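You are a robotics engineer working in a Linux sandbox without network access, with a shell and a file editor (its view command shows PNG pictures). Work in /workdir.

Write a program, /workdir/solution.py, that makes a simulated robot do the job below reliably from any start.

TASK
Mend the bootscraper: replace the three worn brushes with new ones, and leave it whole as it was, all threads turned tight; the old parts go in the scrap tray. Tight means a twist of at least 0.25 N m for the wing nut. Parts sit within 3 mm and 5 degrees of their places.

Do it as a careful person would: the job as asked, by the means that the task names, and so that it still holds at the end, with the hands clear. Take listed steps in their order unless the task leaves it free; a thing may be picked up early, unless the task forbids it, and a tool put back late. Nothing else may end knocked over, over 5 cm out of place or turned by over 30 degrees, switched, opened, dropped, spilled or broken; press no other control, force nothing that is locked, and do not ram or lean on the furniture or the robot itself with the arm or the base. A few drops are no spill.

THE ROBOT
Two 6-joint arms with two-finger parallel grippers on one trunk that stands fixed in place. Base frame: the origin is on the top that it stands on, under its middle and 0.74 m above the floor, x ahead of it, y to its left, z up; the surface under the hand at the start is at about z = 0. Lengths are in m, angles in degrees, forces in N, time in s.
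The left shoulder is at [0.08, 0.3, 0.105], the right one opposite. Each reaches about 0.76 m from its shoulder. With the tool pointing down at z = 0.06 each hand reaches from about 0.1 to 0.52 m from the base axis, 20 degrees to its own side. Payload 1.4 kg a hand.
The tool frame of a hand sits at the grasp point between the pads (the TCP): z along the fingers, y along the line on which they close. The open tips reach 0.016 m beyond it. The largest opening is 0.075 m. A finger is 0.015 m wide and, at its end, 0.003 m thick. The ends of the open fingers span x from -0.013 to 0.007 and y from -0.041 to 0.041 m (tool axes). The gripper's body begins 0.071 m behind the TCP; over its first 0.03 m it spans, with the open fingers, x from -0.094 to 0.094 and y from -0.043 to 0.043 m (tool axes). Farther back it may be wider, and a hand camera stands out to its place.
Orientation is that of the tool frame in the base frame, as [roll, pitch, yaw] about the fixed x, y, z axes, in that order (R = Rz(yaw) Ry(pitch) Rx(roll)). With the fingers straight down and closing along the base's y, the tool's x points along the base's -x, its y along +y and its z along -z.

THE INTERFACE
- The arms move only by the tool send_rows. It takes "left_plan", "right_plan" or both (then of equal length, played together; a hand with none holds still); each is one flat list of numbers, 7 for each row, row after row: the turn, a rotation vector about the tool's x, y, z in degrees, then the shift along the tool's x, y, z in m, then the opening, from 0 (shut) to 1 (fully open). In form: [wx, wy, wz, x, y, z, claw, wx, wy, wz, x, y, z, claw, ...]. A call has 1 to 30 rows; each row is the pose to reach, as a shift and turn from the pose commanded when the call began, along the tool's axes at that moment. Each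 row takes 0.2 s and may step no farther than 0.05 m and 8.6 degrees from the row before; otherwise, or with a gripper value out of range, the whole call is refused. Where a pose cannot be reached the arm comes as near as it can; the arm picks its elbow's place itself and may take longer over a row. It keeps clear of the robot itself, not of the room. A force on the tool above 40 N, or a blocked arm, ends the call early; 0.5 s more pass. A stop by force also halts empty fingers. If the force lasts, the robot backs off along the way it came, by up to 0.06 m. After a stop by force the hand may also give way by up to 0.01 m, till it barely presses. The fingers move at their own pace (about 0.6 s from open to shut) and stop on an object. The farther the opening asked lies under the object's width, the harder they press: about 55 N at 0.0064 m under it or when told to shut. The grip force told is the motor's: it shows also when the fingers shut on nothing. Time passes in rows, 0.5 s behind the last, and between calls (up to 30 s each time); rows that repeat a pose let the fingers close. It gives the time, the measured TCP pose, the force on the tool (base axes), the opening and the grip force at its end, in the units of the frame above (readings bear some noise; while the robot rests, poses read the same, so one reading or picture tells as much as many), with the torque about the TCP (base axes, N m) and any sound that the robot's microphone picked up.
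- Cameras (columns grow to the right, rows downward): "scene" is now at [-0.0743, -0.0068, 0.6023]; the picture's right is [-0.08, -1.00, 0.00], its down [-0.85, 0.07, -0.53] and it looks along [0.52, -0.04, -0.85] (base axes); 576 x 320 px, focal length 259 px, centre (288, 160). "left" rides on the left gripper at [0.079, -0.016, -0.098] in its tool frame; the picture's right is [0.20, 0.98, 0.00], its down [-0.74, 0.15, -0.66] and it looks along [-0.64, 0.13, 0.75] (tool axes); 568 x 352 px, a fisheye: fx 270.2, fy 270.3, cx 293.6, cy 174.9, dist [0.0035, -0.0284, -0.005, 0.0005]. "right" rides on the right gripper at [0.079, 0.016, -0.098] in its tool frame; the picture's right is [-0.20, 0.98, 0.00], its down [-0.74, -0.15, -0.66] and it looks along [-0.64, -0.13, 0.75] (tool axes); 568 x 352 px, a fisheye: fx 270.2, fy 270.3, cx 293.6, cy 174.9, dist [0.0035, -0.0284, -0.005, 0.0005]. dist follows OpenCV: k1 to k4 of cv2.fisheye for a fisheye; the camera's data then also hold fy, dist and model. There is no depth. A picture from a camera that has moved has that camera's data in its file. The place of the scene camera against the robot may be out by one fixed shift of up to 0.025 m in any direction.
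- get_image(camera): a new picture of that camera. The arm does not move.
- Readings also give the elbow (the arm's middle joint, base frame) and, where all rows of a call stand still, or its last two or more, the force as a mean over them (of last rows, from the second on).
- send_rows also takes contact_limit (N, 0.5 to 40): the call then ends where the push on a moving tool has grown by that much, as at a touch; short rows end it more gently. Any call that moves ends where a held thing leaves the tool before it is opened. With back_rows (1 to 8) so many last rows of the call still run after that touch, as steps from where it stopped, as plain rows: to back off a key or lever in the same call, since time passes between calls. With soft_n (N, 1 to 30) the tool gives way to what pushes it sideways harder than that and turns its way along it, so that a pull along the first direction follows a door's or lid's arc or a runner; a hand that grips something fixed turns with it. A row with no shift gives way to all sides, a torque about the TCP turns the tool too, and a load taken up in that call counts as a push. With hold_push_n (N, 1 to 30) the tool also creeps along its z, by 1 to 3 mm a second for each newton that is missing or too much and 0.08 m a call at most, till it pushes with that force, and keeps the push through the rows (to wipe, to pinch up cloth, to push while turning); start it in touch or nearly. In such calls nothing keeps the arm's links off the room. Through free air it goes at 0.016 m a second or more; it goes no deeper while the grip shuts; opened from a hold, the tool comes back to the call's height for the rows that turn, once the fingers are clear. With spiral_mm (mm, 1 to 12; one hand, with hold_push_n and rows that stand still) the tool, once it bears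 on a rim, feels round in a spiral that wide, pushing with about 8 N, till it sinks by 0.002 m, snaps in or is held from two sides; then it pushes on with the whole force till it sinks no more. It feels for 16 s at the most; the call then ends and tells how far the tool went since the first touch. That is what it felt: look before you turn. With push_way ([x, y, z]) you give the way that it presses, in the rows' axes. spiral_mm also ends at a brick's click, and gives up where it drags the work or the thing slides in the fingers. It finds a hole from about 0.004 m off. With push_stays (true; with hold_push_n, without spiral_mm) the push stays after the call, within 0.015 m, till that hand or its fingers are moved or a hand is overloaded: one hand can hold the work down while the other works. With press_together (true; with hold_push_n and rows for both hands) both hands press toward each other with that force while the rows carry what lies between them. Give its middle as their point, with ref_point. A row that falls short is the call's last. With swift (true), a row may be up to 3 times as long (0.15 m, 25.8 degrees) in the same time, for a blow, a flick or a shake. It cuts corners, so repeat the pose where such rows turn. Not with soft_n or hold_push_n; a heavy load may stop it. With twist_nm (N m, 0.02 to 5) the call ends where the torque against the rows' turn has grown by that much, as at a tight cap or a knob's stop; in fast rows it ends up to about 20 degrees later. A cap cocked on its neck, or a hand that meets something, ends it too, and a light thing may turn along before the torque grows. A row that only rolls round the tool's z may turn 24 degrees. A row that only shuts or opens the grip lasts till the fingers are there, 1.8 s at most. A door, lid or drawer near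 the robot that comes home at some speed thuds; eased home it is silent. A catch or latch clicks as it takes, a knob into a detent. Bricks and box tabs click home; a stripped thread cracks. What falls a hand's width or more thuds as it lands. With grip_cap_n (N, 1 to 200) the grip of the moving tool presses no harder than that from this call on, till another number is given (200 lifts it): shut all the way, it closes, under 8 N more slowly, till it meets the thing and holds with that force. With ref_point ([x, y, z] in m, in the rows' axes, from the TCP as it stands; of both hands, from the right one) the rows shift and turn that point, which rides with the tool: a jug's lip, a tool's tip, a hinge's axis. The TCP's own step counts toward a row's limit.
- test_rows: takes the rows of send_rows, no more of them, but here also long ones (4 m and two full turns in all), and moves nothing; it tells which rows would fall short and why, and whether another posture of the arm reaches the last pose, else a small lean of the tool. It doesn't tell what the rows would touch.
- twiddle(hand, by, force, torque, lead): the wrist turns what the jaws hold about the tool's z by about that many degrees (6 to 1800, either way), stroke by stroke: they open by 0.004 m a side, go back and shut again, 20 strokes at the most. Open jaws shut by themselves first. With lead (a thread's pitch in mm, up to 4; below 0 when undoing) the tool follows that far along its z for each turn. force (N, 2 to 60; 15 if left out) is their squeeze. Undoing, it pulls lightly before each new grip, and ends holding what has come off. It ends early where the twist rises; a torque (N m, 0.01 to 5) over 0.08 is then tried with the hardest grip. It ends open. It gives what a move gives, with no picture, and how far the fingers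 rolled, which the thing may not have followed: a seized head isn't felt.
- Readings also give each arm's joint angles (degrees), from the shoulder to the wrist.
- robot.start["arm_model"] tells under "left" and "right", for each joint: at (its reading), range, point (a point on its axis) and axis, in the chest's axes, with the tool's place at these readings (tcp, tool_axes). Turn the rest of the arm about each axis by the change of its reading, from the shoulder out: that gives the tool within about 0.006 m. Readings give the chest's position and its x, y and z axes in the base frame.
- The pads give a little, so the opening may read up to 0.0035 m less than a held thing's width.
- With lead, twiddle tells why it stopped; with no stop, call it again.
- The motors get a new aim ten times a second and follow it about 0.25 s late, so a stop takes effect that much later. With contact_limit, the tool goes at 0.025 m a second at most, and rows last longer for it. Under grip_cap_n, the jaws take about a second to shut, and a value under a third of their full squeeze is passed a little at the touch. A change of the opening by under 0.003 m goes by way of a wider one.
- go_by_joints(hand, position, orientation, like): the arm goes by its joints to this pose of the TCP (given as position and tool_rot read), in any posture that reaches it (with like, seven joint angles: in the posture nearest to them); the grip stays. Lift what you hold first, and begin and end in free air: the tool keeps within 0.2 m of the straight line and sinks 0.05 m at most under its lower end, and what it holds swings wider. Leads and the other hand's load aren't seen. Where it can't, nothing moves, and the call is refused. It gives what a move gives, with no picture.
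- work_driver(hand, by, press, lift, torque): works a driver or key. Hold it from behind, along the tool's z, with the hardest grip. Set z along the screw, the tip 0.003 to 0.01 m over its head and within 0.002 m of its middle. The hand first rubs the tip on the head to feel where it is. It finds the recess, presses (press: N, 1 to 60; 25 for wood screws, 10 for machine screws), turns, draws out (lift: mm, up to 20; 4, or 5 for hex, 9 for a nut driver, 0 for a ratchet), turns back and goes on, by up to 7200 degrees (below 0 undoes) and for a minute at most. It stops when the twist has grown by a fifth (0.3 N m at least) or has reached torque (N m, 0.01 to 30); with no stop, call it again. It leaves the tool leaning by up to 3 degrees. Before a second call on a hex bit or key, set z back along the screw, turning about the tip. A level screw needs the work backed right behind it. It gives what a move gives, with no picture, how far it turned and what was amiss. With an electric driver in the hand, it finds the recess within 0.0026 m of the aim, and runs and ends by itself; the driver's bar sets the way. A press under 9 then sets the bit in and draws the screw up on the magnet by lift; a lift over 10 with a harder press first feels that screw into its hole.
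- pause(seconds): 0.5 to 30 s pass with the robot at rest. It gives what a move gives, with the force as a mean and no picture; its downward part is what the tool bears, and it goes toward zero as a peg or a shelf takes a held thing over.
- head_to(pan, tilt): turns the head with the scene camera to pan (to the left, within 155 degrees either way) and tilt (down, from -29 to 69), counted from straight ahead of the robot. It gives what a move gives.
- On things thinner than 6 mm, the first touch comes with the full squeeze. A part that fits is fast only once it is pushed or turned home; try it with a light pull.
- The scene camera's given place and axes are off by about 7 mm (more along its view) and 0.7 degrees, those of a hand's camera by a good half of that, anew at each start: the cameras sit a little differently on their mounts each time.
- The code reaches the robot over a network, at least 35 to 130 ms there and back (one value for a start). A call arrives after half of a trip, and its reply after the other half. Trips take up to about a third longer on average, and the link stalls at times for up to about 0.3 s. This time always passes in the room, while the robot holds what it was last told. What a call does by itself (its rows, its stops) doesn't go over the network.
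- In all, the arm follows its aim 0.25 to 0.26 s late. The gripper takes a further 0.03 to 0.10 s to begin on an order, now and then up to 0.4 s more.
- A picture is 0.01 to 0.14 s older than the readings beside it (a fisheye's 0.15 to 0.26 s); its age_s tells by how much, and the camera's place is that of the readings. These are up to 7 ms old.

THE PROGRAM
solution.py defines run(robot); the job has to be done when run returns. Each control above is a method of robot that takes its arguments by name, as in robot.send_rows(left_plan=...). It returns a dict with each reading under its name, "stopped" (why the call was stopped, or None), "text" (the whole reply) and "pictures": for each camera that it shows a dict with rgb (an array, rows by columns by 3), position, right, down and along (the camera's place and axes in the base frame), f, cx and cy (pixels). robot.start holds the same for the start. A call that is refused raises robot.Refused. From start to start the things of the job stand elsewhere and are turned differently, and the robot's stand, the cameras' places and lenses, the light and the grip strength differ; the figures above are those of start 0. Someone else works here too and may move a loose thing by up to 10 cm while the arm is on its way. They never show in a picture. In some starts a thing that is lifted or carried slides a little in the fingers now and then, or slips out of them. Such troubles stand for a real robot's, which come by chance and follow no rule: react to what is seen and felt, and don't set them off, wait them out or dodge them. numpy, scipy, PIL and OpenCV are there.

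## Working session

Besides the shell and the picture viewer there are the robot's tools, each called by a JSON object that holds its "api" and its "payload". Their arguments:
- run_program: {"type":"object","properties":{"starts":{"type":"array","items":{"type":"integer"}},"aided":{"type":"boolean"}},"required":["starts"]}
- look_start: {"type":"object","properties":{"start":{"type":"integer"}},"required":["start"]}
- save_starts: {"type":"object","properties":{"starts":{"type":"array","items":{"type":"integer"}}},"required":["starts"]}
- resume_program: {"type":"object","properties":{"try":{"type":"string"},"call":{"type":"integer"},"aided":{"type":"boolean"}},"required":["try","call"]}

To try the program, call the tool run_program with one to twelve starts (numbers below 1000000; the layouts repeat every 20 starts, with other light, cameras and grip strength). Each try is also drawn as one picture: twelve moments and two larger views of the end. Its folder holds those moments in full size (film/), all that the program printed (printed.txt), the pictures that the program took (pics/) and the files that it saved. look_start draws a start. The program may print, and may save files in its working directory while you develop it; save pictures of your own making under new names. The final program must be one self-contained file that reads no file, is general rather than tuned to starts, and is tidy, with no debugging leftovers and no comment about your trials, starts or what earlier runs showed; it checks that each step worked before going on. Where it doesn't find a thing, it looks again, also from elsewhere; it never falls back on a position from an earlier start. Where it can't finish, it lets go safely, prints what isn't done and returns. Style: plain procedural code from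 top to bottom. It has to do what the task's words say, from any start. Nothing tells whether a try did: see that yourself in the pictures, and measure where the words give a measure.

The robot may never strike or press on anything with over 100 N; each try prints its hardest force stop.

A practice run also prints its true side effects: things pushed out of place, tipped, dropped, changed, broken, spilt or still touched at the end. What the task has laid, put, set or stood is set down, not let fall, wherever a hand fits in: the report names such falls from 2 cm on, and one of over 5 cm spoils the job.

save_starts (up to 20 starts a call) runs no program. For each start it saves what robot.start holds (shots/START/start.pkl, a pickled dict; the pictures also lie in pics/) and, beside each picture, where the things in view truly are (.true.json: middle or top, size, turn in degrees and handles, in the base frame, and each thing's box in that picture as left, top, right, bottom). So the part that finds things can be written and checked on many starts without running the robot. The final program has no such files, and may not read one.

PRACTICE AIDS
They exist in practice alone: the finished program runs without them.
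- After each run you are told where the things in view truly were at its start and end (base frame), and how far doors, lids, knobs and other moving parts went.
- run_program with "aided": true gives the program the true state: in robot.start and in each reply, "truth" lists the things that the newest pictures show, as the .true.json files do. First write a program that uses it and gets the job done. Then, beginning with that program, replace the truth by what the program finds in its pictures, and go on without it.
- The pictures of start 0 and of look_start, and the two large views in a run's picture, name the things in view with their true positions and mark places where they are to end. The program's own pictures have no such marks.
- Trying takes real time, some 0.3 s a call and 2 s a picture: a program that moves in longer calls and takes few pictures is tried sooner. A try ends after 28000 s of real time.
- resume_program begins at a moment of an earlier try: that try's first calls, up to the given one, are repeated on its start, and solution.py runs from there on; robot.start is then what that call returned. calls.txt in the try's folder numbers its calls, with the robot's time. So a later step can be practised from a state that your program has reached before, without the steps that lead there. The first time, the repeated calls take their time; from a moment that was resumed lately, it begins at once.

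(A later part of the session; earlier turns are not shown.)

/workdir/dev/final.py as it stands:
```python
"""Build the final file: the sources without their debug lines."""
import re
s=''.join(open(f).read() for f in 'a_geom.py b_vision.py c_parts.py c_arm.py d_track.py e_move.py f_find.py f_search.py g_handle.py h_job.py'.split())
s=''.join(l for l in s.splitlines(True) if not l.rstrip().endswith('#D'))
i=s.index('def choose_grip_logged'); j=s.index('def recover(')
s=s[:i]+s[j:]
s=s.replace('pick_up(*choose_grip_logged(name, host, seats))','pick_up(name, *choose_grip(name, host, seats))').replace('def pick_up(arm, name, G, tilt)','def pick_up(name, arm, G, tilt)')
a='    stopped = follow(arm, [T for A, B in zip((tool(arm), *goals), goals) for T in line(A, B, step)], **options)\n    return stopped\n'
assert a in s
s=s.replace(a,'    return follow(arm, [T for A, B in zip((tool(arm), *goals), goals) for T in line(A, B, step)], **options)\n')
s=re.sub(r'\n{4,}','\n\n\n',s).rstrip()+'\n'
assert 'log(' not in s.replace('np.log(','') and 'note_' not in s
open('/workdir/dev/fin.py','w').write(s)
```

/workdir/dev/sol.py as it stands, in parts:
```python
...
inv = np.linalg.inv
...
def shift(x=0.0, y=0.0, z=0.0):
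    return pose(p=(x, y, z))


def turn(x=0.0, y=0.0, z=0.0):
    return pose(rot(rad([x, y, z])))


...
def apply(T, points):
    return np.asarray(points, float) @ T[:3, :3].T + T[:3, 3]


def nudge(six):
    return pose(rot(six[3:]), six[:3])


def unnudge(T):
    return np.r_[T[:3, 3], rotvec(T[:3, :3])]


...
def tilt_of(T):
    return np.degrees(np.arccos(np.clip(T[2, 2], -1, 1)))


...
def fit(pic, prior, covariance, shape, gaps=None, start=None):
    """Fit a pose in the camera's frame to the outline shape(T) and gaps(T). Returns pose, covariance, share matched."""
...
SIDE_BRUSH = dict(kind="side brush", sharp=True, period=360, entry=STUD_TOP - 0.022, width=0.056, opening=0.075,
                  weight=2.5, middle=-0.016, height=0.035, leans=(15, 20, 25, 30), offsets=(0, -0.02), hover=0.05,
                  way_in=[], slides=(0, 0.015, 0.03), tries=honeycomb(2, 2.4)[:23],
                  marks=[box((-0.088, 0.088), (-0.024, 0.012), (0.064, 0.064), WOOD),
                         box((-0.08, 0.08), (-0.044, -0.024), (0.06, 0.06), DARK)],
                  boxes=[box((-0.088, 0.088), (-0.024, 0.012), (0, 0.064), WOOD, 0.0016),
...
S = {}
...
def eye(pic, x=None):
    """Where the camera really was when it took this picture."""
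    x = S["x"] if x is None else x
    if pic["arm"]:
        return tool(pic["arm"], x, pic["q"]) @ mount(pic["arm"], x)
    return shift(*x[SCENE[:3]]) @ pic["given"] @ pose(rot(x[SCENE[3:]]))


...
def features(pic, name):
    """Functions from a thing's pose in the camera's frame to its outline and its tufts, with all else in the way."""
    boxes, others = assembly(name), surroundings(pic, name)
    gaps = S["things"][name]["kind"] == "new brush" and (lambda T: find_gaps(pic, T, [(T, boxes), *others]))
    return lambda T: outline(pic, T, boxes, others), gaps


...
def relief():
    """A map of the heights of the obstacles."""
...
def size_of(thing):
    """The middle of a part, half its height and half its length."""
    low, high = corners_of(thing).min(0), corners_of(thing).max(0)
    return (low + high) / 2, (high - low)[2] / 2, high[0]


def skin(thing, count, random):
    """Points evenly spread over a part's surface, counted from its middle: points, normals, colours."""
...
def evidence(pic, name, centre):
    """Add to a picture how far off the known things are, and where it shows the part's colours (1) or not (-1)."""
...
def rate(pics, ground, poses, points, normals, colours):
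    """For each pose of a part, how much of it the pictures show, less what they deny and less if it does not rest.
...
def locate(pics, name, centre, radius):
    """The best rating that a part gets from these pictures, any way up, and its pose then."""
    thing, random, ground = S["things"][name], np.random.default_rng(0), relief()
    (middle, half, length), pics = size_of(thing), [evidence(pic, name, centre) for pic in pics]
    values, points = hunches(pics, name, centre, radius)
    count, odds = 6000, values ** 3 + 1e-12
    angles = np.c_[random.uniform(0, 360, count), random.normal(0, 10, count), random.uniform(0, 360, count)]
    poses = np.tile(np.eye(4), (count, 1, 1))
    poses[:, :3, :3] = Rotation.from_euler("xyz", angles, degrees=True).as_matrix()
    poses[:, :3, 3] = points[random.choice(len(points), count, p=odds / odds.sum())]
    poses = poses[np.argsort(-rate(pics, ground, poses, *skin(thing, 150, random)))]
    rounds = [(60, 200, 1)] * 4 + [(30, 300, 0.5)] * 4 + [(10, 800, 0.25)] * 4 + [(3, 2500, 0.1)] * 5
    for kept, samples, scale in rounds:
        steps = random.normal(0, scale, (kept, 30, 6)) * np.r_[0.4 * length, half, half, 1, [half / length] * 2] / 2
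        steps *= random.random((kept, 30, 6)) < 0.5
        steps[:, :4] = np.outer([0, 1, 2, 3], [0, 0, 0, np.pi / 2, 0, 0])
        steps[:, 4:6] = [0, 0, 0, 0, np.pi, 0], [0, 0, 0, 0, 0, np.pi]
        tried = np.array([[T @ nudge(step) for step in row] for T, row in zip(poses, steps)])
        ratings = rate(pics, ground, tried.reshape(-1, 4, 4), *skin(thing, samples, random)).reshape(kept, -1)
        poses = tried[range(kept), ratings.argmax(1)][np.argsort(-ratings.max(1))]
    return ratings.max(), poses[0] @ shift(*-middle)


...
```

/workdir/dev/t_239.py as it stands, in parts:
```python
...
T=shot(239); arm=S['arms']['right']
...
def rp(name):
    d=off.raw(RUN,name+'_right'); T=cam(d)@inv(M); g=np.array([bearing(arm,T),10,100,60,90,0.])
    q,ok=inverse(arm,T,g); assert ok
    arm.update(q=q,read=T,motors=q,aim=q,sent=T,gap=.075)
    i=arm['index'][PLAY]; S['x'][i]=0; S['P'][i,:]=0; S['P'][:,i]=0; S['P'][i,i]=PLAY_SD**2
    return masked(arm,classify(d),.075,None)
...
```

```bash
cd /workdir/dev; cat a_geom.py b_vision.py c_parts.py c_arm.py d_track.py e_move.py f_find.py f_search.py g_handle.py h_job.py x5.py z_debug.py > sol.py; cat > t_239b.py <<'E'
from t_239 import *
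import time
mid=shift(*size_of(SIDE_BRUSH)[0]); cov=np.diag(np.r_[[0.005] * 3, 0.05, 0.03, 0.04] ** 2)
for names in (('520','524','528'),('532','536','540'),('558','562','566'),('584','588','592'),('643','647','651')):
    pics=[rp(n) for n in names]; c=np.array([.06,-.62,.032]); r,T=locate(pics,name,c,.168)
    ev=[evidence(p,name,c) for p in pics]; g=relief(); sk=skin(S['things'][name],2500,np.random.default_rng(0))
    print(names,'rating %.2f tilt %.0f'%(r,tilt_of(T)),(1000*apply(T,size_of(SIDE_BRUSH)[0])).round())
    for lab,F in (('same',np.eye(4)),('y180',turn(y=180)),('x180',turn(x=180)),('z180',turn(z=180))):
        out=[]
        t=time.time()
        for roll in range(-45,46,15):
            G=T@mid@F@turn(x=roll)@inv(mid)
            m=[fit(p,inv(eye(p))@G,cov,*features(p,name)) for p in pics]
            ch=np.mean([unnudge(inv(G)@eye(p)@x[0]) for p,x in zip(pics,m)],0)
            H=G@nudge(ch)
            out.append('%.2f/%.2f(t%.0f)'%(sum(x[2] for x in m)/3,rate(ev,g,(H@mid)[None],*sk)[0],tilt_of(H)))
        print('  ',lab,*out,'%.1fs'%(time.time()-t),flush=True)
E
time python3 t_239b.py
```

```text
True 0.7976878612716763 [np.float64(0.94), np.float64(0.95), np.float64(0.94), np.float64(1.0), np.float64(0.99), np.float64(0.99), np.float64(0.73)]
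('520', '524', '528') rating 0.56 tilt 151 [  73. -607.   43.]
   same 0.47/0.26(t165) 0.56/0.34(t179) 0.56/0.38(t165) 0.63/0.55(t151) 0.64/0.53(t135) 0.60/0.34(t121) 0.57/0.05(t105) 1.4s
   y180 0.39/-0.80(t74) 0.51/-0.60(t59) 0.54/-0.32(t44) 0.59/-0.04(t29) 0.56/0.16(t15) 0.57/0.33(t2) 0.59/0.35(t15) 1.5s
   x180 0.44/-0.61(t12) 0.42/-0.53(t1) 0.34/-0.54(t15) 0.41/-0.31(t32) 0.46/-0.32(t45) 0.35/-0.44(t59) 0.35/-0.41(t75) 1.4s
   z180 0.37/-0.40(t106) 0.39/-0.43(t121) 0.47/-0.40(t137) 0.44/-0.45(t149) 0.23/-0.59(t166) 0.42/-0.54(t177) 0.48/-0.36(t163) 1.4s
('532', '536', '540') rating 0.63 tilt 168 [  74. -610.   44.]
   same 0.44/0.39(t146) 0.52/0.49(t160) 0.71/0.55(t175) 0.69/0.49(t169) 0.58/0.51(t154) 0.59/0.61(t139) 0.64/0.46(t124) 1.4s
   y180 0.21/-0.60(t56) 0.44/-0.20(t40) 0.50/0.14(t25) 0.68/0.38(t10) 0.70/0.51(t5) 0.47/0.46(t19) 0.43/0.37(t33) 1.5s
   x180 0.29/-0.29(t30) 0.46/-0.14(t14) 0.51/-0.32(t3) 0.50/-0.32(t9) 0.29/-0.27(t27) 0.21/-0.25(t41) 0.31/-0.24(t56) 1.6s
   z180 0.31/-0.25(t124) 0.30/-0.44(t140) 0.23/-0.45(t155) 0.34/-0.38(t170) 0.51/-0.14(t174) 0.27/-0.24(t158) 0.05/-0.88(t145) 1.5s
('558', '562', '566') rating 1.04 tilt 54 [  68. -564.   25.]
   same 0.68/0.32(t11) 0.61/0.52(t25) 0.74/0.88(t42) 0.96/1.01(t55) 0.87/0.91(t65) 0.68/0.75(t84) 0.76/0.60(t100) 1.6s
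   y180 0.70/0.75(t80) 0.69/0.63(t96) 0.75/0.58(t111) 0.94/0.56(t125) 0.74/0.50(t138) 0.71/0.35(t154) 0.67/0.21(t169) 1.6s
   x180 0.79/0.14(t172) 0.69/-0.15(t155) 0.83/-0.18(t140) 0.90/-0.21(t124) 0.82/-0.30(t110) 0.83/-0.24(t94) 0.84/-0.28(t80) 1.4s
   z180 0.84/-0.46(t102) 0.78/-0.26(t81) 0.90/-0.28(t67) 0.90/-0.20(t51) 0.77/-0.19(t37) 0.70/-0.25(t23) 0.74/0.06(t6) 1.4s
('584', '588', '592') rating 0.91 tilt 172 [ 121. -570.   35.]
   same 0.53/0.55(t144) 0.67/0.67(t158) 0.89/0.82(t174) 0.91/0.80(t173) 0.77/0.83(t157) 0.73/0.85(t142) 0.79/0.58(t126) 1.5s
   y180 0.37/-0.68(t53) 0.48/-0.31(t38) 0.68/0.18(t22) 0.95/0.65(t6) 0.95/0.82(t7) 0.66/0.79(t21) 0.42/0.63(t34) 1.4s
   x180 0.50/0.07(t30) 0.49/-0.01(t17) 0.56/-0.00(t2) 0.50/-0.10(t10) 0.46/-0.14(t24) 0.39/-0.15(t38) 0.41/-0.08(t53) 1.8s
   z180 0.47/-0.17(t128) 0.45/-0.24(t143) 0.47/-0.22(t158) 0.46/-0.10(t174) 0.47/-0.04(t172) 0.48/-0.02(t157) 0.33/-0.43(t142) 1.6s
('643', '647', '651') rating 0.86 tilt 170 [ 116. -585.   35.]
   same 0.40/0.53(t145) 0.71/0.64(t160) 0.89/0.76(t176) 0.87/0.74(t171) 0.75/0.79(t155) 0.74/0.77(t140) 0.82/0.49(t124) 1.3s
   y180 0.29/-0.71(t55) 0.47/-0.41(t40) 0.67/0.11(t24) 0.91/0.57(t8) 0.95/0.76(t5) 0.67/0.73(t19) 0.43/0.58(t32) 1.4s
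   x180 0.51/-0.13(t29) 0.48/-0.03(t15) 0.54/-0.04(t1) 0.45/-0.12(t12) 0.44/-0.17(t26) 0.37/-0.16(t40) 0.45/-0.10(t55) 1.4s
   z180 0.49/-0.17(t125) 0.45/-0.24(t141) 0.44/-0.23(t156) 0.47/-0.14(t171) 0.44/-0.10(t175) 0.40/-0.10(t159) 0.54/-0.07(t146) 1.5s
real	0m46.215s
user	0m44.983s
sys	0m0.744s
```

```bash
cd /workdir/dev; mkdir -p old/v17; cp *.py old/v17/ 2>/dev/null; python3 - <<'E'
import re
p='f_search.py'; s=open(p).read()
s=s.replace('''    """The best rating that a part gets from these pictures, any way up, and its pose then."""
    thing, random, ground = S["things"][name], np.random.default_rng(0), relief()
    (middle, half, length), pics = size_of(thing), [evidence(pic, name, centre) for pic in pics]
''','''    """The best rating that a part gets from these pictures, any way up, and its pose then.

    A side brush looks much the same on its head, where it seldom comes to rest: that way up has to rate clearly better."""
    thing, random, ground = S["things"][name], np.random.default_rng(0), relief()
    (middle, half, length), pics = size_of(thing), [evidence(pic, name, centre) for pic in pics]

    def rated(poses, samples):
        on_its_head = (poses[:, 2, 2] < -0.5) & (thing["kind"] == "side brush")
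        return rate(pics, ground, poses, *skin(thing, samples, random)) - 0.15 * on_its_head

''')
s=s.replace('''    A side brush looks much the same on its head, where it seldom comes to rest: that way up has to rate clearly better."""''','''    A side brush looks much the same on its head, where it seldom comes to rest: that has to rate clearly better."""''')
s=s.replace("poses = poses[np.argsort(-rate(pics, ground, poses, *skin(thing, 150, random)))]","poses = poses[np.argsort(-rated(poses, 150))]")
s=s.replace("ratings = rate(pics, ground, tried.reshape(-1, 4, 4), *skin(thing, samples, random)).reshape(kept, -1)","ratings = rated(tried.reshape(-1, 4, 4), samples).reshape(kept, -1)")
open(p,'w').write(s)
E
cat a_geom.py b_vision.py c_parts.py c_arm.py d_track.py e_move.py f_find.py f_search.py g_handle.py h_job.py x5.py z_debug.py > sol.py; time python3 t_239.py; cat /tmp/any.txt | cut -c1-400
```

```text
True 0.7976878612716763 [np.float64(0.94), np.float64(0.95), np.float64(0.94), np.float64(1.0), np.float64(0.99), np.float64(0.99), np.float64(0.73)]
('520', '524', '528') 0.49 [  71. -608.   30.] yaw 136 tilt 3 -> 3 [  71. -608.   30.] [0.001 0.049 0.999]
('532', '536', '540') 0.61 [  72. -608.   30.] yaw 136 tilt 1 -> 1 [  72. -608.   30.] [ 0.002 -0.011  1.   ]
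('558', '562', '566') 1.03 [  67. -563.   25.] yaw 86 tilt 54 -> 55 [  67. -563.   25.] [0.006 0.816 0.578]
('584', '588', '592') 0.86 [ 121. -568.   31.] yaw 180 tilt 8 -> 8 [ 121. -568.   31.] [-0.001  0.147  0.989]
('643', '647', '651') 0.83 [ 112. -581.   30.] yaw 178 tilt 3 -> 3 [ 112. -581.   30.] [-0.002  0.045  0.999]
Done: the new brushes are in, both wing nuts are tight, and the worn brushes are in the tray.
start 0 t 370 cpu 40 leaf 37 elbow 7 q2 41 lack [-0.0, -0.0, -0.0] close [] | rs:r15 ls:r15 wb:r10 wb:r10 wb:r10 nb:l10 nb:r10 nb:l10 nb:r10 nb:l20 ls:r15 rs:r15 rs:r15 rw(28,-58) rs(12,-54) lw(4,-48) ls(18,-16)! nb(20,8) nb(20,8) ls(12,-4) rs(20,4) rs(10,-56)! []
Done: the new brushes are in, both wing nuts are tight, and the worn brushes are in the tray.
start 3 t 338 cpu 37 leaf 41 elbow 47 q2 36 lack [-0.0, -0.0, -0.0] close [] | rs:l15 ls:l15 wb:l10 wb:r10 wb:l20 wb:l10 nb:l0 nb:l10 nb:l30/-5 nb:l10 ls:l15 rs:l15 rw(20,18) rs(22,52) lw(44,40) ls(8,66) wb(18,0) nb(18,0) ls(6,58) rs(14,56) []
Done: the new brushes are in, both wing nuts are tight, and the worn brushes are in the tray.
start 4 t 373 cpu 42 leaf 18 elbow 17 q2 41 lack [-0.0, -0.0, -0.0] close [5, 6] | rs:l20 ls:l15 wb:r10 wb:r20 wb:l10 wb:r10 nb:l10 nb:l10 nb:l10/-10 nb:r10 ls:l15/-5 ls:l15 rs:r20 rw(22,-20) rs(10,54) lw(20,18) ls(36,54) wb(18,0) nb(18,0) ls(24,36) ls(28,46)! rs(44,-44) []
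Done: the new brushes are in, both wing nuts are tight, and the worn brushes are in the tray.
start 15 t 362 cpu 41 leaf 31 elbow 7 q2 41 lack [-0.0, -0.0, -0.0] close [5, 5, 5] | rs:r15 ls:l15 wb:r10 wb:r10 wb:r10 nb:l10 nb:r10 nb:r10 nb:l30 ls:r15/-5 ls:l15 rs:r15/5 rs:r15 rw(4,-56) rs(12,-56) lw(16,-14) ls(32,34) nb(18,0)! ls(34,-58) ls(24,14)! rs(26,-64) rs(12,-56)! []
real	0m17.676s
user	0m16.860s
sys	0m0.570s
```

```bash
cd /workdir/dev; cat g_handle.py
```

```text
# ---------------------------------------------------------------- picking up and setting down

def frame(host):
    return place(host) if host else np.eye(4)


def nearer_arm(T):
    return min(S["arms"].values(), key=lambda arm: reach(arm, T))


def may_work(arm, T, slack=0.0):
    """Whether T is on this arm's side, or not too far across in front of the mast."""
    return arm is nearer_arm(T) or abs(bearing(arm, T)) < 71 + slack and reach(arm, T) < 0.6


def over_base(T):
    return bool(np.all(np.abs(apply(inv(place("base")), T[:3, 3])[:2]) < (0.11, 0.14)))


def ways_round(thing, seats):
    return [seat @ turn(z=yaw) for seat in seats for yaw in range(0, 360, thing["period"])]


def grip_pose(kind, x, yaw, lean):
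    """The tool's pose on a part, with the ends of the pads at the part's gripping height."""
    pads = shift(y=kind["middle"]) @ turn(z=yaw) @ down(x, 0, kind["height"] + 0.00006 * abs(lean), 0, lean)
    return pads @ shift(0.001, 0, -0.011)


def way_in(thing, T, G):
    """The poses of a tool that holds a part by G, from the mouth of the part's seat down to T."""
    pivot = turn(z=180 * (G[0, 0] > 0)) @ shift(0.092, 0.02)
    return [T @ pivot @ shift(x / 1000, y / 1000, z / 1000) @ turn(x=-roll, y=pitch) @ inv(pivot) @ G
            for x, y, z, roll, pitch in thing["way_in"]]


def fits(arm, thing, T, G, on_base, room=0.003):
    """With what ease the hand, holding a part at T by G, reaches into its seat and out; 0 if it lacks reach or room."""
    poses = [T @ G] + on_base * [shift(z=thing["entry"] + 0.008) @ T @ G, *way_in(thing, T, G)[:1]]
    if within_reach(arm, poses) and clearance(poses[:1], hand_points(thing["opening"]))[0] > room:
        return min(ease(arm, poses), 3.3)
    return 0


def can_descend(arm, T):
    return allowed(arm, [shift(z=0.06) @ T, T, shift(y=-0.012 * arm["side"]) @ T])


def choose_grip(name, host, seats):
    """A hand, its pose on the thing and its sideways tilt; if there is one, such that it also reaches a seat.

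    For a part that is to be put aside, a hand with little room on its side of the table comes last."""
    thing, T = S["things"][name], place(name)
    ends = [frame(host) @ seat for seat in seats]
    arms = [arm for arm in S["arms"].values() if may_work(arm, T, 3)]
    arms.sort(key=lambda arm: max(reach(arm, end) for end in [T, *ends]))
    cramped = [not seats and len(arms) > 1 and len(free_spots(thing, [arm])) <= 30 for arm in arms]
    offsets = np.roll(thing["offsets"], -(thing["misses"] // 2))
    grips, risks = [], []
    for lean in thing["leans"] + (() if thing["host"] else (-12, -25)):
        for G in (grip_pose(thing, x, yaw, lean) for x in offsets for yaw in (0, 180)):
            for tilt in (0,) if thing["host"] else (0, 5, -5, 10, -10, 14, -14):
                awkward = abs(tilt) / 5 + 2 * (abs(G[0, 3]) > 0.045) + max(-lean, 0) / 2
                risk = round(100 * intrusion([T @ tilted(G, tilt)], BODY)[0] + awkward)
                grips += [(G, tilt, arm) for arm in arms]
                risks += [risk + 100 * lacks_room for lacks_room in cramped]
    for risk in sorted(set(risks)):
        choices = []
        for G, tilt, arm in (grips[k] for k in np.flatnonzero(np.equal(risks, risk))):
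            here = fits(arm, thing, T, tilted(G, tilt), over_base(T), 0.003 - abs(tilt) / 5000)
            if here:
                steep = G[2, 2] < -0.92 + 0.06 * (thing["period"] == 360)
                there = max(fits(arm, thing, end, G, host == "base") if steep else 0 for end in ends) if ends else here
                choices.append((-min(here, there) - here / 100, len(choices), arm, G, tilt))
        for _, _, arm, G, tilt in sorted(choices):
            if can_descend(arm, T @ tilted(G, tilt)):
                return arm, G, tilt
    for arm in S["arms"].values():
        go_home(arm)
    if thing["misses"]:
        lose_track(name)
    raise Trouble("no hand can take hold of the %s" % name)


def tilted(G, tilt):
    return shift(z=0.0004 * abs(tilt)) @ G @ turn(x=tilt)


def take_hold(arm, name, G, tilt):
    """Note that the hand holds this thing. The pads square it up, unless tilted; the rest is as it was measured."""
    thing = S["things"][name]
    off = unnudge(inv(place(name) @ G) @ tool(arm)) * [1, 0, 1, 0, 1, 0]
    thing.update(host=arm["name"], seat=inv(G @ nudge(off)), misses=0, crooked=tilt != 0)
    arm.update({"load": thing, "held gap": arm["gap"]})


def close_on(arm, name, G, width, play=0.004, force=200, step=0.015, press=0.0):
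    """Bring the open fingers to their pose on a part, and close them on it."""
    note_truth(name)  #D
    goal = place(name) @ G
    if not go(arm, goal, step=step, press=press) and apart(tool(arm), goal)[0] > 0.004:
        go(arm, goal, press=press)
    x, y, z = (tool(arm) - goal)[:3, 3]
    if norm([x, y, max(z, 0)]) > 0.002 + play:
        raise Trouble("the fingers did not get down beside the %s" % name)
    grip(arm, 0, force)
    if not holds(arm, width - 0.001, play):
        raise Trouble("the fingers did not close on the %s" % name)


def pick_up(arm, name, G, tilt):
    thing, T = S["things"][name], place(name)
    host, seat, grasp, entry = thing["host"], thing["seat"], tilted(G, tilt), thing["entry"] * over_base(T)
    opening = next((wide for wide in (OPEN, 0.062) if clearance([T @ grasp], hand_points(wide))[0] > 0.008), 0)
    find(arm, host or name, T @ grasp, OPEN)
    travel(arm, shift(z=thing["hover"]) @ place(name) @ grasp, max(opening, thing["opening"]))
    if host or thing["marks"]:
        check_place(arm, host or name)
    close_on(arm, name, grasp, thing["width"])
    take_hold(arm, name, G, tilt)
    note_truth(name)  #D
    lift(arm, entry)
    if thing["kind"] == "side brush" and host:
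        held = thing["seat"]
        photo(arm)
        if apart(held, thing["seat"])[0] > 0.01:
            set_down(arm, host, seat, False)
            raise Trouble("the %s slid in the fingers" % name)
    if doorway(arm, tool(arm)) is not None:
        go(arm, doorway(arm, tool(arm)))
    note_truth(name)  #D


def doorway(arm, T):
    """If the load is hemmed in above T, as between the studs: the pose a step nearer where it is free."""
    nearer = T @ shift(y=-0.04 * np.sign(T[0, 1]))
    room = clearance([shift(z=0.02) @ P for P in (T, nearer)], bulk(arm, arm["gap"]))
    return nearer if room[0] < 0.01 < room[1] else None


def lift(arm, entry):
    above = shift(z=entry + 0.015) @ tool(arm)
    go(arm, above, step=0.012)
    if tool(arm)[2, 3] < above[2, 3] - 0.012:
        name = arm["load"]["name"]
        go(arm, tool(arm))
        lose_track(name)
        raise Trouble("the %s does not come up" % name)


def free_spots(kind, arms, reserved=(), ample=0.05, cramped=False):
    """Poses on the table with room for a thing, best first: off to one hand's side, or handy for both."""
    farthest, least = (0.48, 0.01) if cramped else (0.42, 0.022)
    places = [shift(x, y) @ turn(z=yaw) for x in np.arange(0.02, 0.45, 0.02) for y in np.arange(-0.7, 0.71, 0.02)
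             if all(0.18 < reach(arm, shift(x, y)) < farthest and may_work(arm, shift(x, y))
                    and not snagged(arm, shift(x, y, 0.03)) for arm in arms)
             for yaw in (0, 45, 90, 135)]
    room = clearance(places, cloud(kind["boxes"], 0.025), [*reserved, (place("base"), LEAFLET)])
    cost = -4 * np.minimum(room, ample)
    for k, T in enumerate(places):
        far, (x, y) = max(reach(arm, T) for arm in arms), T[:2, 3]
        if len(arms) > 1:
            cost[k] += far + abs(T[0, 0]) / 20 - min(x, 0.16)
        else:
            edges = 0.12 - x, 0.2 - abs(y), abs(y) + 0.14 - abs(table_end(arms[0]["side"]))
            cost[k] += 0.4 * abs(far - 0.27) + 0.5 * np.maximum(edges, 0).sum()
    return [places[k] for k in np.argsort(cost) if room[k] > least]


def onward_grips(thing, host, seats):
    """The hands and plain grips with which a part can be put into one of these seats."""
    grips = [grip_pose(thing, 0, yaw, lean) for lean in thing["leans"][:3] for yaw in (0, 180)]
    return [(arm, G) for arm in S["arms"].values() for G in grips
            if any(fits(arm, thing, frame(host) @ seat, G, host == "base") for seat in seats)]


def parking(arm, relay, onward):
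    """Where to put the held thing for now; if possible so that it can be taken on by one of these hands and grips.

    Room is kept for fallen parts, handovers and the side brushes."""
    thing, both = arm["load"], list(S["arms"].values())
    reserved = [(shift(*place(name)[:2, 3]), [box((-0.13, 0.13), (-0.13, 0.13), (0, 0.04), DARK)])
                for name in loose_parts() if S["things"][name]["askew"]]
    if not relay:
        reserved += [(T, [box((-0.1, 0.1), (-0.032, 0.032), (0, 0.04), DARK)]) for T in free_spots(NEW_BRUSH, both)[:1]]
        for name in hosted("base") if thing["kind"] == "nut" else []:
            if name.endswith("side brush"):
                best = free_spots(SIDE_BRUSH, [nearer_arm(place(name))], reserved)[:1]
                reserved += [(T, SIDE_BRUSH["boxes"]) for T in best]
    users, G = both if relay else [arm], inv(thing["seat"])
    for arms, kept, room in (users, reserved, 0.02), (users, reserved, 0.008), (users, [], 0.008), ([arm], [], 0.003):
        for T in free_spots(thing, arms, kept, cramped=room < 0.005)[:200]:
            for way in T, T @ turn(z=180):
                handy = (may_work(taker, way) and fits(taker, thing, way, hold, False) for taker, hold in onward)
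                if fits(arm, thing, way, G, False, room) and (not onward or any(handy)) and can_descend(arm, way @ G):
                    log("  PARK", thing["name"], (1000 * way[:2, 3]).round(), round(heading(way)), "room", room)  #D
                    return way
    if onward:
        return parking(arm, relay, [])
    raise Missing("there is no room on the table for the %s" % thing["name"])


def gauge_nut(arm, T):
    """Touch the side brush with the held nut, a little way from T, to learn how low it hangs in the fingers.

    One that hangs lower than it seemed to lie is also farther along the camera's line of sight."""
    touch = place("base") @ shift(-0.035, 0, -THREAD) @ inv(place("base")) @ T @ inv(arm["load"]["seat"])
    go(arm, shift(z=0.03) @ touch, shift(z=0.01) @ touch, step=0.012)
    note_truth(arm["load"]["name"])  #D
    go(arm, shift(z=-0.005) @ touch, step=0.005, press=1)
    lower = tool(arm)[2, 3] - touch[2, 3]
    log("  gauged %.1f" % (1000 * lower))  #D
    arm["load"]["seat"] = shift(-0.7 * lower, 0, 1.1 * lower) @ arm["load"]["seat"]
    go(arm, shift(z=0.027) @ tool(arm), shift(z=0.02) @ T @ inv(arm["load"]["seat"]), step=0.012)


def is_borne(arm, goal):
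    """Whether the thread bears the held nut at goal. One that has slid off beside its stud sinks on."""
    go(arm, shift(z=-0.007) @ goal, step=0.005, press=1)
    log("  borne %.1f" % (1000 * (tool(arm)[2, 3] - goal[2, 3])))  #D
    return tool(arm)[2, 3] > goal[2, 3] - 0.0045


def feel_way(arm, places, entry, depth):
    """Lower the held part to this depth under the mouth of each of these places. Returns the first that lets it in.

    It is in if it sinks by most of that depth, counted from the mouth or from where it has come down on the rim."""
    rim = entry
    for T in places:
        goal = T @ inv(arm["load"]["seat"])
        go(arm, shift(z=entry + 0.005) @ goal, step=0.008)
        note_truth(arm["load"]["name"])  #D
        go(arm, shift(z=entry - depth) @ goal, step=max(depth / 3, 0.005), press=1)
        log("  sunk %.1f" % (1000 * (goal[2, 3] + entry - tool(arm)[2, 3])))  #D
        height = tool(arm)[2, 3] - goal[2, 3]
        sunk = min(rim, entry + 0.005) - height > max(0.65 * depth, depth - 0.008)
        if sunk and (arm["load"]["kind"] != "nut" or is_borne(arm, goal)):
            return T
        rim = max(rim, height)
        go(arm, shift(z=entry + 0.012) @ goal)
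    return None


def feed_in(arm, T):
    """Feel the held part onto its stud, or slide it along its guides. Returns where it went in, or None."""
    thing, G = arm["load"], inv(arm["load"]["seat"])
    if thing["way_in"]:
        go(arm, *way_in(thing, T, G), step=0.006)
    if thing["tries"]:
        facing = turn(z=heading(T @ G @ turn(y=180)))
        places = [shift(*apply(facing, (x / 1000, y / 1000, 0))) @ T for x, y in thing["tries"]]
        found = feel_way(arm, places, thing["entry"], min(thing["entry"], 0.012))
        if found is None:
            return None
        T = blend(T, found, 0.7)
    if thing["kind"] == "side brush":
        return feel_way(arm, [T @ shift(y=-mm / 1000) @ turn(z=yaw) for mm, yaw in PAST_RAIL], RAIL, 0.012)
    return T


def approach(arm, host, seat):
    """Carry the held thing to just above its seat, and measure both anew."""
    thing = arm["load"]
    entry = thing["entry"] * (host == "base")
    if host:
        find(arm, host, shift(z=entry) @ frame(host) @ seat @ inv(thing["seat"]))
    above = shift(z=entry + 0.018 if entry else 0.045) @ frame(host) @ seat
    door = doorway(arm, above @ inv(thing["seat"]))
    travel(arm, above @ inv(thing["seat"]) if door is None else door)
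    if host == "base":
        check_place(arm, host)
    elif not host and watch_brushes(photo(arm)):
        raise Trouble("a brush has been moved near the spot for the %s" % thing["name"])
    if door is not None:
        go(arm, shift(z=entry + 0.018) @ frame(host) @ seat @ inv(thing["seat"]), step=0.012)
    if host and thing["kind"] == "nut":
        gauge_nut(arm, frame(host) @ seat)


def set_down(arm, host, seat, afresh=True):
    """Lower the held thing onto the table or into its seat till it bears there, and let go."""
    thing = arm["load"]
    if afresh:
        approach(arm, host, seat)
    T, G, entry = frame(host) @ seat, inv(thing["seat"]), thing["entry"] * (host == "base")
    note_truth(thing["name"])  #D
    if host == "tray":
        found = feel_way(arm, [T @ shift(x) for x in (0, -0.013, 0.013)], 0.031, 0.031)
    else:
        found = feed_in(arm, T) if host and afresh else T
    if found is not None or not entry:
        T = T if found is None else found
        go(arm, T @ G, step=0.005, press=4)
    note_truth(thing["name"])  #D
    log("  short %.1f" % (1000 * (tool(arm)[2, 3] - (T @ G)[2, 3])))  #D
    if thing["slides"] and tool(arm)[2, 3] > (T @ G)[2, 3] + 0.003:
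        photo(arm)
    leeway = {"base": 0.007 if thing["tries"] else 0.005, "tray": 0.022, None: 0.012 + 0.005 * thing["misses"]}
    if place(thing["name"])[2, 3] > T[2, 3] + leeway[host]:
        thing["misses"] += 1
        if not host:
            arm["snags"].append(T @ G)
        go(arm, shift(z=entry + 0.025 if entry else 0.055) @ T @ G, step=0.012)
        raise Trouble("the %s did not go down into its place" % thing["name"])
    let_go(arm)
    if host:
        thing.update(host=host, seat=seat)
    note_truth(thing["name"])  #D
    go(arm, shift(z=thing["hover"]) @ tool(arm), step=0.015)
    if entry and thing["slides"]:
        check_seat(arm, thing["name"])
    elif not host and thing["sharp"]:
        check_place(arm, thing["name"])
    note_truth(thing["name"])  #D


def check_seat(arm, name):
    """Make sure that a brush has stayed down and straight in its seat. A mere doubt counts twice at the most."""
    thing, pic = S["things"][name], photo(arm)
    see(pic, "base", 0.75)
    for sideways, roll in (0.003, 0.04), (0.006, 0.15):
        T, share = measure(pic, name, np.r_[0.003, sideways, 0.005, roll, 0.04, 0.03])
        if share > 0.72:
            distance, degrees = apart(T, place(name))
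            if distance < 0.008 and degrees < 5 and apply(T - place(name), corners_of(thing))[:, 2].max() < 0.0055:
                return
            thing["seat"] = inv(place("base")) @ T
            raise Trouble("the %s sits askew" % name)
    thing["alarms"] = (thing["alarms"] + 1) % 3
    if thing["alarms"]:
        lose_track(name)
        raise Trouble("the %s does not show in its seat" % name)


def let_go(arm):
    """Stop pressing, then open the fingers a little."""
    thing, arm["load"] = arm["load"], None
    put(thing["name"], flat(place(thing["name"])), 0.003, 3)
    go(arm, shift(z=0.0005) @ tool(arm))
    grip(arm, thing["width"] + 0.012)


def wing_grip(roll, way):
    """The tool's pose on a nut's wing tips, this far round from its top; way 1 has the camera on the outside."""
    return shift(z=0.014) @ turn(x=roll) @ grip_pose(dict(middle=0, height=-0.003), 0, -90 * way * np.sign(roll), 0)


def other_grips(thing):
    """Poses of the tool on a part that lies any side up, and the width there; those nearest to its top come first."""
    for roll in 0, 90, -90, 180:
        y, z = apply(turn(x=-roll), corners_of(thing))[:, 1:].T
        y = y[z > z.max() - 0.015]
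        face = dict(middle=(y.min() + y.max()) / 2, height=z.max() - 0.011)
        for lean, x in ((lean, x) for lean in (0, 15, 30, -20) for x in np.array([0, 0.3, -0.3]) * size_of(thing)[2]):
            for yaw in 0, 180:
                yield turn(x=roll) @ grip_pose(face, x, yaw, lean), np.ptp(y)
        if thing["kind"] == "nut" and not roll:
            yield from ((wing_grip(side * degrees, way), 0.04) for degrees in (60, 68, 45, 95, 80, 110, 125, 15)
                        for side in (1, -1) for way in (1, -1))


def pick_up_askew(name):
    """Take hold of a part that lies askew, wherever the hand finds room; after misses, in other ways."""
    thing, T = S["things"][name], place(name)
    arms = sorted(S["arms"].values(), key=lambda arm: reach(arm, T))
    grips = [(G, width, tilt) for tilt in (0, 15, -15, 30, -30) for G, width in other_grips(thing)]
    if thing["misses"] > 1:
        np.random.default_rng(thing["misses"]).shuffle(grips)
    for G, width, tilt in grips:
        poses = [shift(z=rise) @ T @ G @ turn(x=tilt) for rise in np.arange(0, 0.009, 0.001)]
        for opening in (min(width + 0.024, OPEN), min(width + 0.012, OPEN)) if poses[0][2, 2] < -0.5 else ():
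            free = ((clearance(poses, hand_points(opening, 0.02), TABLE_TOP) > -0.001)
                    & (clearance(poses, hand_points(opening, 0), TABLE_TOP) > 0.003)
                    & (clearance(poses, BODY, TABLE_TOP) > 0.012))
            grasp = poses[free.argmax()]
            for arm in arms if free.any() else ():
                if has_access(arm, grasp):
                    log("GRIP askew", name, arm["name"], "tool tilt %.0f on part %.0f" % (180 - tilt_of(grasp), 180 - tilt_of(G)), "opening %.0f" % (1000 * opening), "rise", free.argmax(), tilt)  #D
                    travel(arm, grasp @ shift(z=-0.04), opening)
                    close_on(arm, name, inv(T) @ grasp, width, 0.011, 14 if thing["kind"] == "nut" else 200, 0.005, 1)
                    return take_hold(arm, name, G, tilt)
    make_room(name)
    raise Trouble("the %s was hemmed in" % name)


def make_room(name):
    """Move the nearest neighbour of a part away from it. One that seems to lie askew is looked at afresh instead."""
    near = {other: apart(place(other), place(name))[0] for other in loose_parts() if other != name}
    if over_base(place(name)) or min(near.values(), default=1) > 0.22:
        raise Missing("no hand can take hold of the %s where it lies" % name)
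    for other in sorted(near, key=near.get):
        if near[other] > 0.22:
            break
        if not S["things"][other]["askew"]:
            return bring(other)
        lose_track(other)
        search(other)


def clear_middle(name):
    """Move the part aside that lies nearest to where one hand would leave this one for the other."""
    near = {other: norm(place(other)[:2, 3] - (0.18, 0)) for other in loose_parts() if other != name}
    if min(near.values(), default=1) < 0.2:
        bring(min(near, key=near.get))


def has_access(arm, T):
    """Whether the hand gets to T and away again, along its fingers as well as upwards."""
    poses = [shift(z=0.04) @ T @ shift(z=-0.04), T @ shift(z=-0.04), T, shift(z=0.04) @ T]
    return not intrusion([T], BODY)[0] and within_reach(arm, poses) and allowed(arm, poses) and way_to(arm, poses[1])


def stand_up(arm):
    """Put the held part on the table as nearly upright as the hand can turn it, and let it settle.

    A nut that would fall back is laid flat instead, where the hand has room to take it by the wing tips."""
    thing, opening = arm["load"], min(arm["gap"] + 0.012, OPEN)
    places = free_spots(thing, [arm], (), 0.1)[:300] + free_spots(thing, [arm], cramped=True)[:50]
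    places = np.reshape([T @ turn(z=yaw) for T in places for yaw in (0, 180)], (-1, 4, 4))
    points, nut = hand_points(opening), thing["kind"] == "nut"
    for roll in sorted([*range(-30, 31, 5), 90, -90] if nut else range(-180, 180, 5), key=abs):
        lie = shift(z=-apply(turn(x=roll), corners_of(thing))[:, 2].min()) @ turn(x=roll)
        grasp = lie @ inv(thing["seat"])
        if grasp[2, 2] > -0.3 or apply(grasp, points)[:, 2].min() < 0.001 or apply(grasp, BODY)[:, 2].min() < 0.015:
            continue
        grasps = [grasp] + [turn(z=yaw) @ lie @ wing_grip(-60 * np.sign(roll), 1)
                            for yaw in (-20, 20) if nut and abs(roll) == 90]
        room = np.min([clearance(places @ G, np.r_[points, points - [0, 0, 0.04]]) for G in grasps], 0)
        both_ways = np.minimum(room.reshape(-1, 2).min(1), 0.015).repeat(2)
        for k in np.argsort(-both_ways - np.minimum(room, 0.03), kind="stable"):
            T, out = places[k] @ grasp, rad(bearing(arm, places[k]))
            if (room[k] > 0.008 and abs(T[:2, 2] @ [np.cos(out), np.sin(out)]) < 0.4
                    and within_reach(arm, places[k] @ grasps) and all(has_access(arm, G) for G in places[k] @ grasps)):
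                log("STAND UP", thing["name"], "roll", roll, "tool tilt %.0f" % (180 - tilt_of(T)), (1000 * T[:3, 3]).round(), "room %.0f" % (1000 * room[k]))  #D
                travel(arm, shift(z=0.03) @ T)
                go(arm, T, step=0.006, press=1)
                note_truth(thing["name"])  #D
                lose_track(thing["name"])
                go(arm, tool(arm))
                grip(arm, opening)
                update(S["robot"].pause(seconds=1.5))
                go(arm, T @ shift(z=-0.015), step=0.003)
                return go(arm, T @ shift(z=-0.04), shift(z=0.04) @ T @ shift(z=-0.04), step=0.015)
    raise Missing("there is no room on the table for the %s" % thing["name"])


def bring(name, host=None, seats=()):
    """Carry a part to one of these seats, or to a free spot.

    It goes by way of the table if no hand reaches both ends, or to be taken anew if it may be crooked in the hand."""
    thing, stops = S["things"][name], 0
    seats = ways_round(thing, seats)
    for attempt in range(16):
        try:
            if thing["lost"]:
                search(name)
            if thing["host"] not in SIDE:
                pick_up_askew(name) if thing["askew"] else pick_up(*choose_grip_logged(name, host, seats))
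            arm = S["arms"][thing["host"]]
            if thing["askew"]:
                stand_up(arm)
                continue
            crooked = thing["crooked"] and host == "base" and attempt < 8
            for seat in seats if thing["misses"] < 2 and not crooked else ():
                if fits(arm, thing, frame(host) @ seat, inv(thing["seat"]), host == "base"):
                    return set_down(arm, host, seat)
            set_down(arm, None, parking(arm, bool(seats) and not thing["misses"], onward_grips(thing, host, seats)))
            if not seats:
                return None
            stops += 1
            if stops % 3 == 0:
                clear_middle(name)
        except Trouble as trouble:
            if thing["host"] not in SIDE:
                thing["misses"] += 1
                if thing["askew"] or thing["misses"] > 3:
                    lose_track(name)
            recover(trouble)
    raise Missing("the %s could not be brought to its place" % name)


def choose_grip_logged(name, host, seats):
    arm, G, tilt = choose_grip(name, host, seats)
    log("GRIP", name, arm["name"], G[:3, 3].round(3), "lean %.0f" % np.degrees(np.arccos(-G[2, 2])), tilt)  #D
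    return arm, name, G, tilt


def recover(trouble):
    """Free an empty hand that is down among the things."""
    print("Trying again:", trouble)
    log("TROUBLE", trouble)  #D
    doubt("base", 0.002, 0.7)
    for arm in S["arms"].values():
        if not arm["load"] and not arm["home"]:
            grip(arm, max(arm["gap"] + 0.01, 0.052))
            go(arm, shift(z=np.clip(0.1 - tool(arm)[2, 3], 0.025, 0.06)) @ tool(arm))
        if not arm["home"]:
            settle(arm)
```

```bash
cd /workdir/dev; pkill -f mock.py; cut -c1-120 /tmp/any.txt; python3 final.py; cp fin.py ../solution.py; cd ..; python3 -c "import solution; print(solution.run)"; awk 'length>120' solution.py | wc -l; wc -l solution.py; grep -n "#D\|log(\|truth\|open(\|choose_grip_logged" solution.py; diff dev/old/v16/fin_run030.py solution.py; python3 -m pyflakes solution.py 2>&1 | head
```

```text
Done: the new brushes are in, both wing nuts are tight, and the worn brushes are in the tray.
start 0 t 370 cpu 40 leaf 37 elbow 7 q2 41 lack [-0.0, -0.0, -0.0] close [] | rs:r15 ls:r15 wb:r10 wb:r10 wb:r10 nb:l10 
Done: the new brushes are in, both wing nuts are tight, and the worn brushes are in the tray.
start 3 t 338 cpu 37 leaf 41 elbow 47 q2 36 lack [-0.0, -0.0, -0.0] close [] | rs:l15 ls:l15 wb:l10 wb:r10 wb:l20 wb:l10
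Done: the new brushes are in, both wing nuts are tight, and the worn brushes are in the tray.
start 4 t 373 cpu 42 leaf 18 elbow 17 q2 41 lack [-0.0, -0.0, -0.0] close [5, 6] | rs:l20 ls:l15 wb:r10 wb:r20 wb:l10 wb
Done: the new brushes are in, both wing nuts are tight, and the worn brushes are in the tray.
start 15 t 362 cpu 41 leaf 31 elbow 7 q2 41 lack [-0.0, -0.0, -0.0] close [5, 5, 5] | rs:r15 ls:l15 wb:r10 wb:r10 wb:r10
<function run at 0x7f6895e1e7a0>
0
2320 solution.py
138:    logs = np.log(img + 6)
161:    maps[TUFTS] = np.log(maps[GREEN] * img[..., 1] + 20)
405:    logs = np.log(pic["img"] + 6)
1504c1504,1506
<     """The best rating that a part gets from these pictures, any way up, and its pose then."""
---
>     """The best rating that a part gets from these pictures, any way up, and its pose then.
> 
>     A side brush looks much the same on its head, where it seldom comes to rest: that has to rate clearly better."""
1506a1509,1513
> 
>     def rated(poses, samples):
>         on_its_head = (poses[:, 2, 2] < -0.5) & (thing["kind"] == "side brush")
>         return rate(pics, ground, poses, *skin(thing, samples, random)) - 0.15 * on_its_head
> 
1513c1520
<     poses = poses[np.argsort(-rate(pics, ground, poses, *skin(thing, 150, random)))]
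---
>     poses = poses[np.argsort(-rated(poses, 150))]
1521c1528
<         ratings = rate(pics, ground, tried.reshape(-1, 4, 4), *skin(thing, samples, random)).reshape(kept, -1)
---
>         ratings = rated(tried.reshape(-1, 4, 4), samples).reshape(kept, -1)
1784,1785c1791,1801
< def parking(arm, relay):
<     """Where to put the held thing for now. Room is kept for fallen parts, handovers and the side brushes."""
---
> def onward_grips(thing, host, seats):
>     """The hands and plain grips with which a part can be put into one of these seats."""
>     grips = [grip_pose(thing, 0, yaw, lean) for lean in thing["leans"][:3] for yaw in (0, 180)]
>     return [(arm, G) for arm in S["arms"].values() for G in grips
>             if any(fits(arm, thing, frame(host) @ seat, G, host == "base") for seat in seats)]
> 
> 
> def parking(arm, relay, onward):
>     """Where to put the held thing for now; if possible so that it can be taken on by one of these hands and grips.
> 
>     Room is kept for fallen parts, handovers and the side brushes."""
1799c1815,1816
<                 if fits(arm, thing, way, G, False, room) and can_descend(arm, way @ G):
---
>                 handy = (may_work(taker, way) and fits(taker, thing, way, hold, False) for taker, hold in onward)
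>                 if fits(arm, thing, way, G, False, room) and (not onward or any(handy)) and can_descend(arm, way @ G):
1800a1818,1819
>     if onward:
>         return parking(arm, relay, [])
2055c2074
<             set_down(arm, None, parking(arm, bool(seats) and not thing["misses"]))
---
>             set_down(arm, None, parking(arm, bool(seats) and not thing["misses"], onward_grips(thing, host, seats)))
python3.13: No module named pyflakes
```

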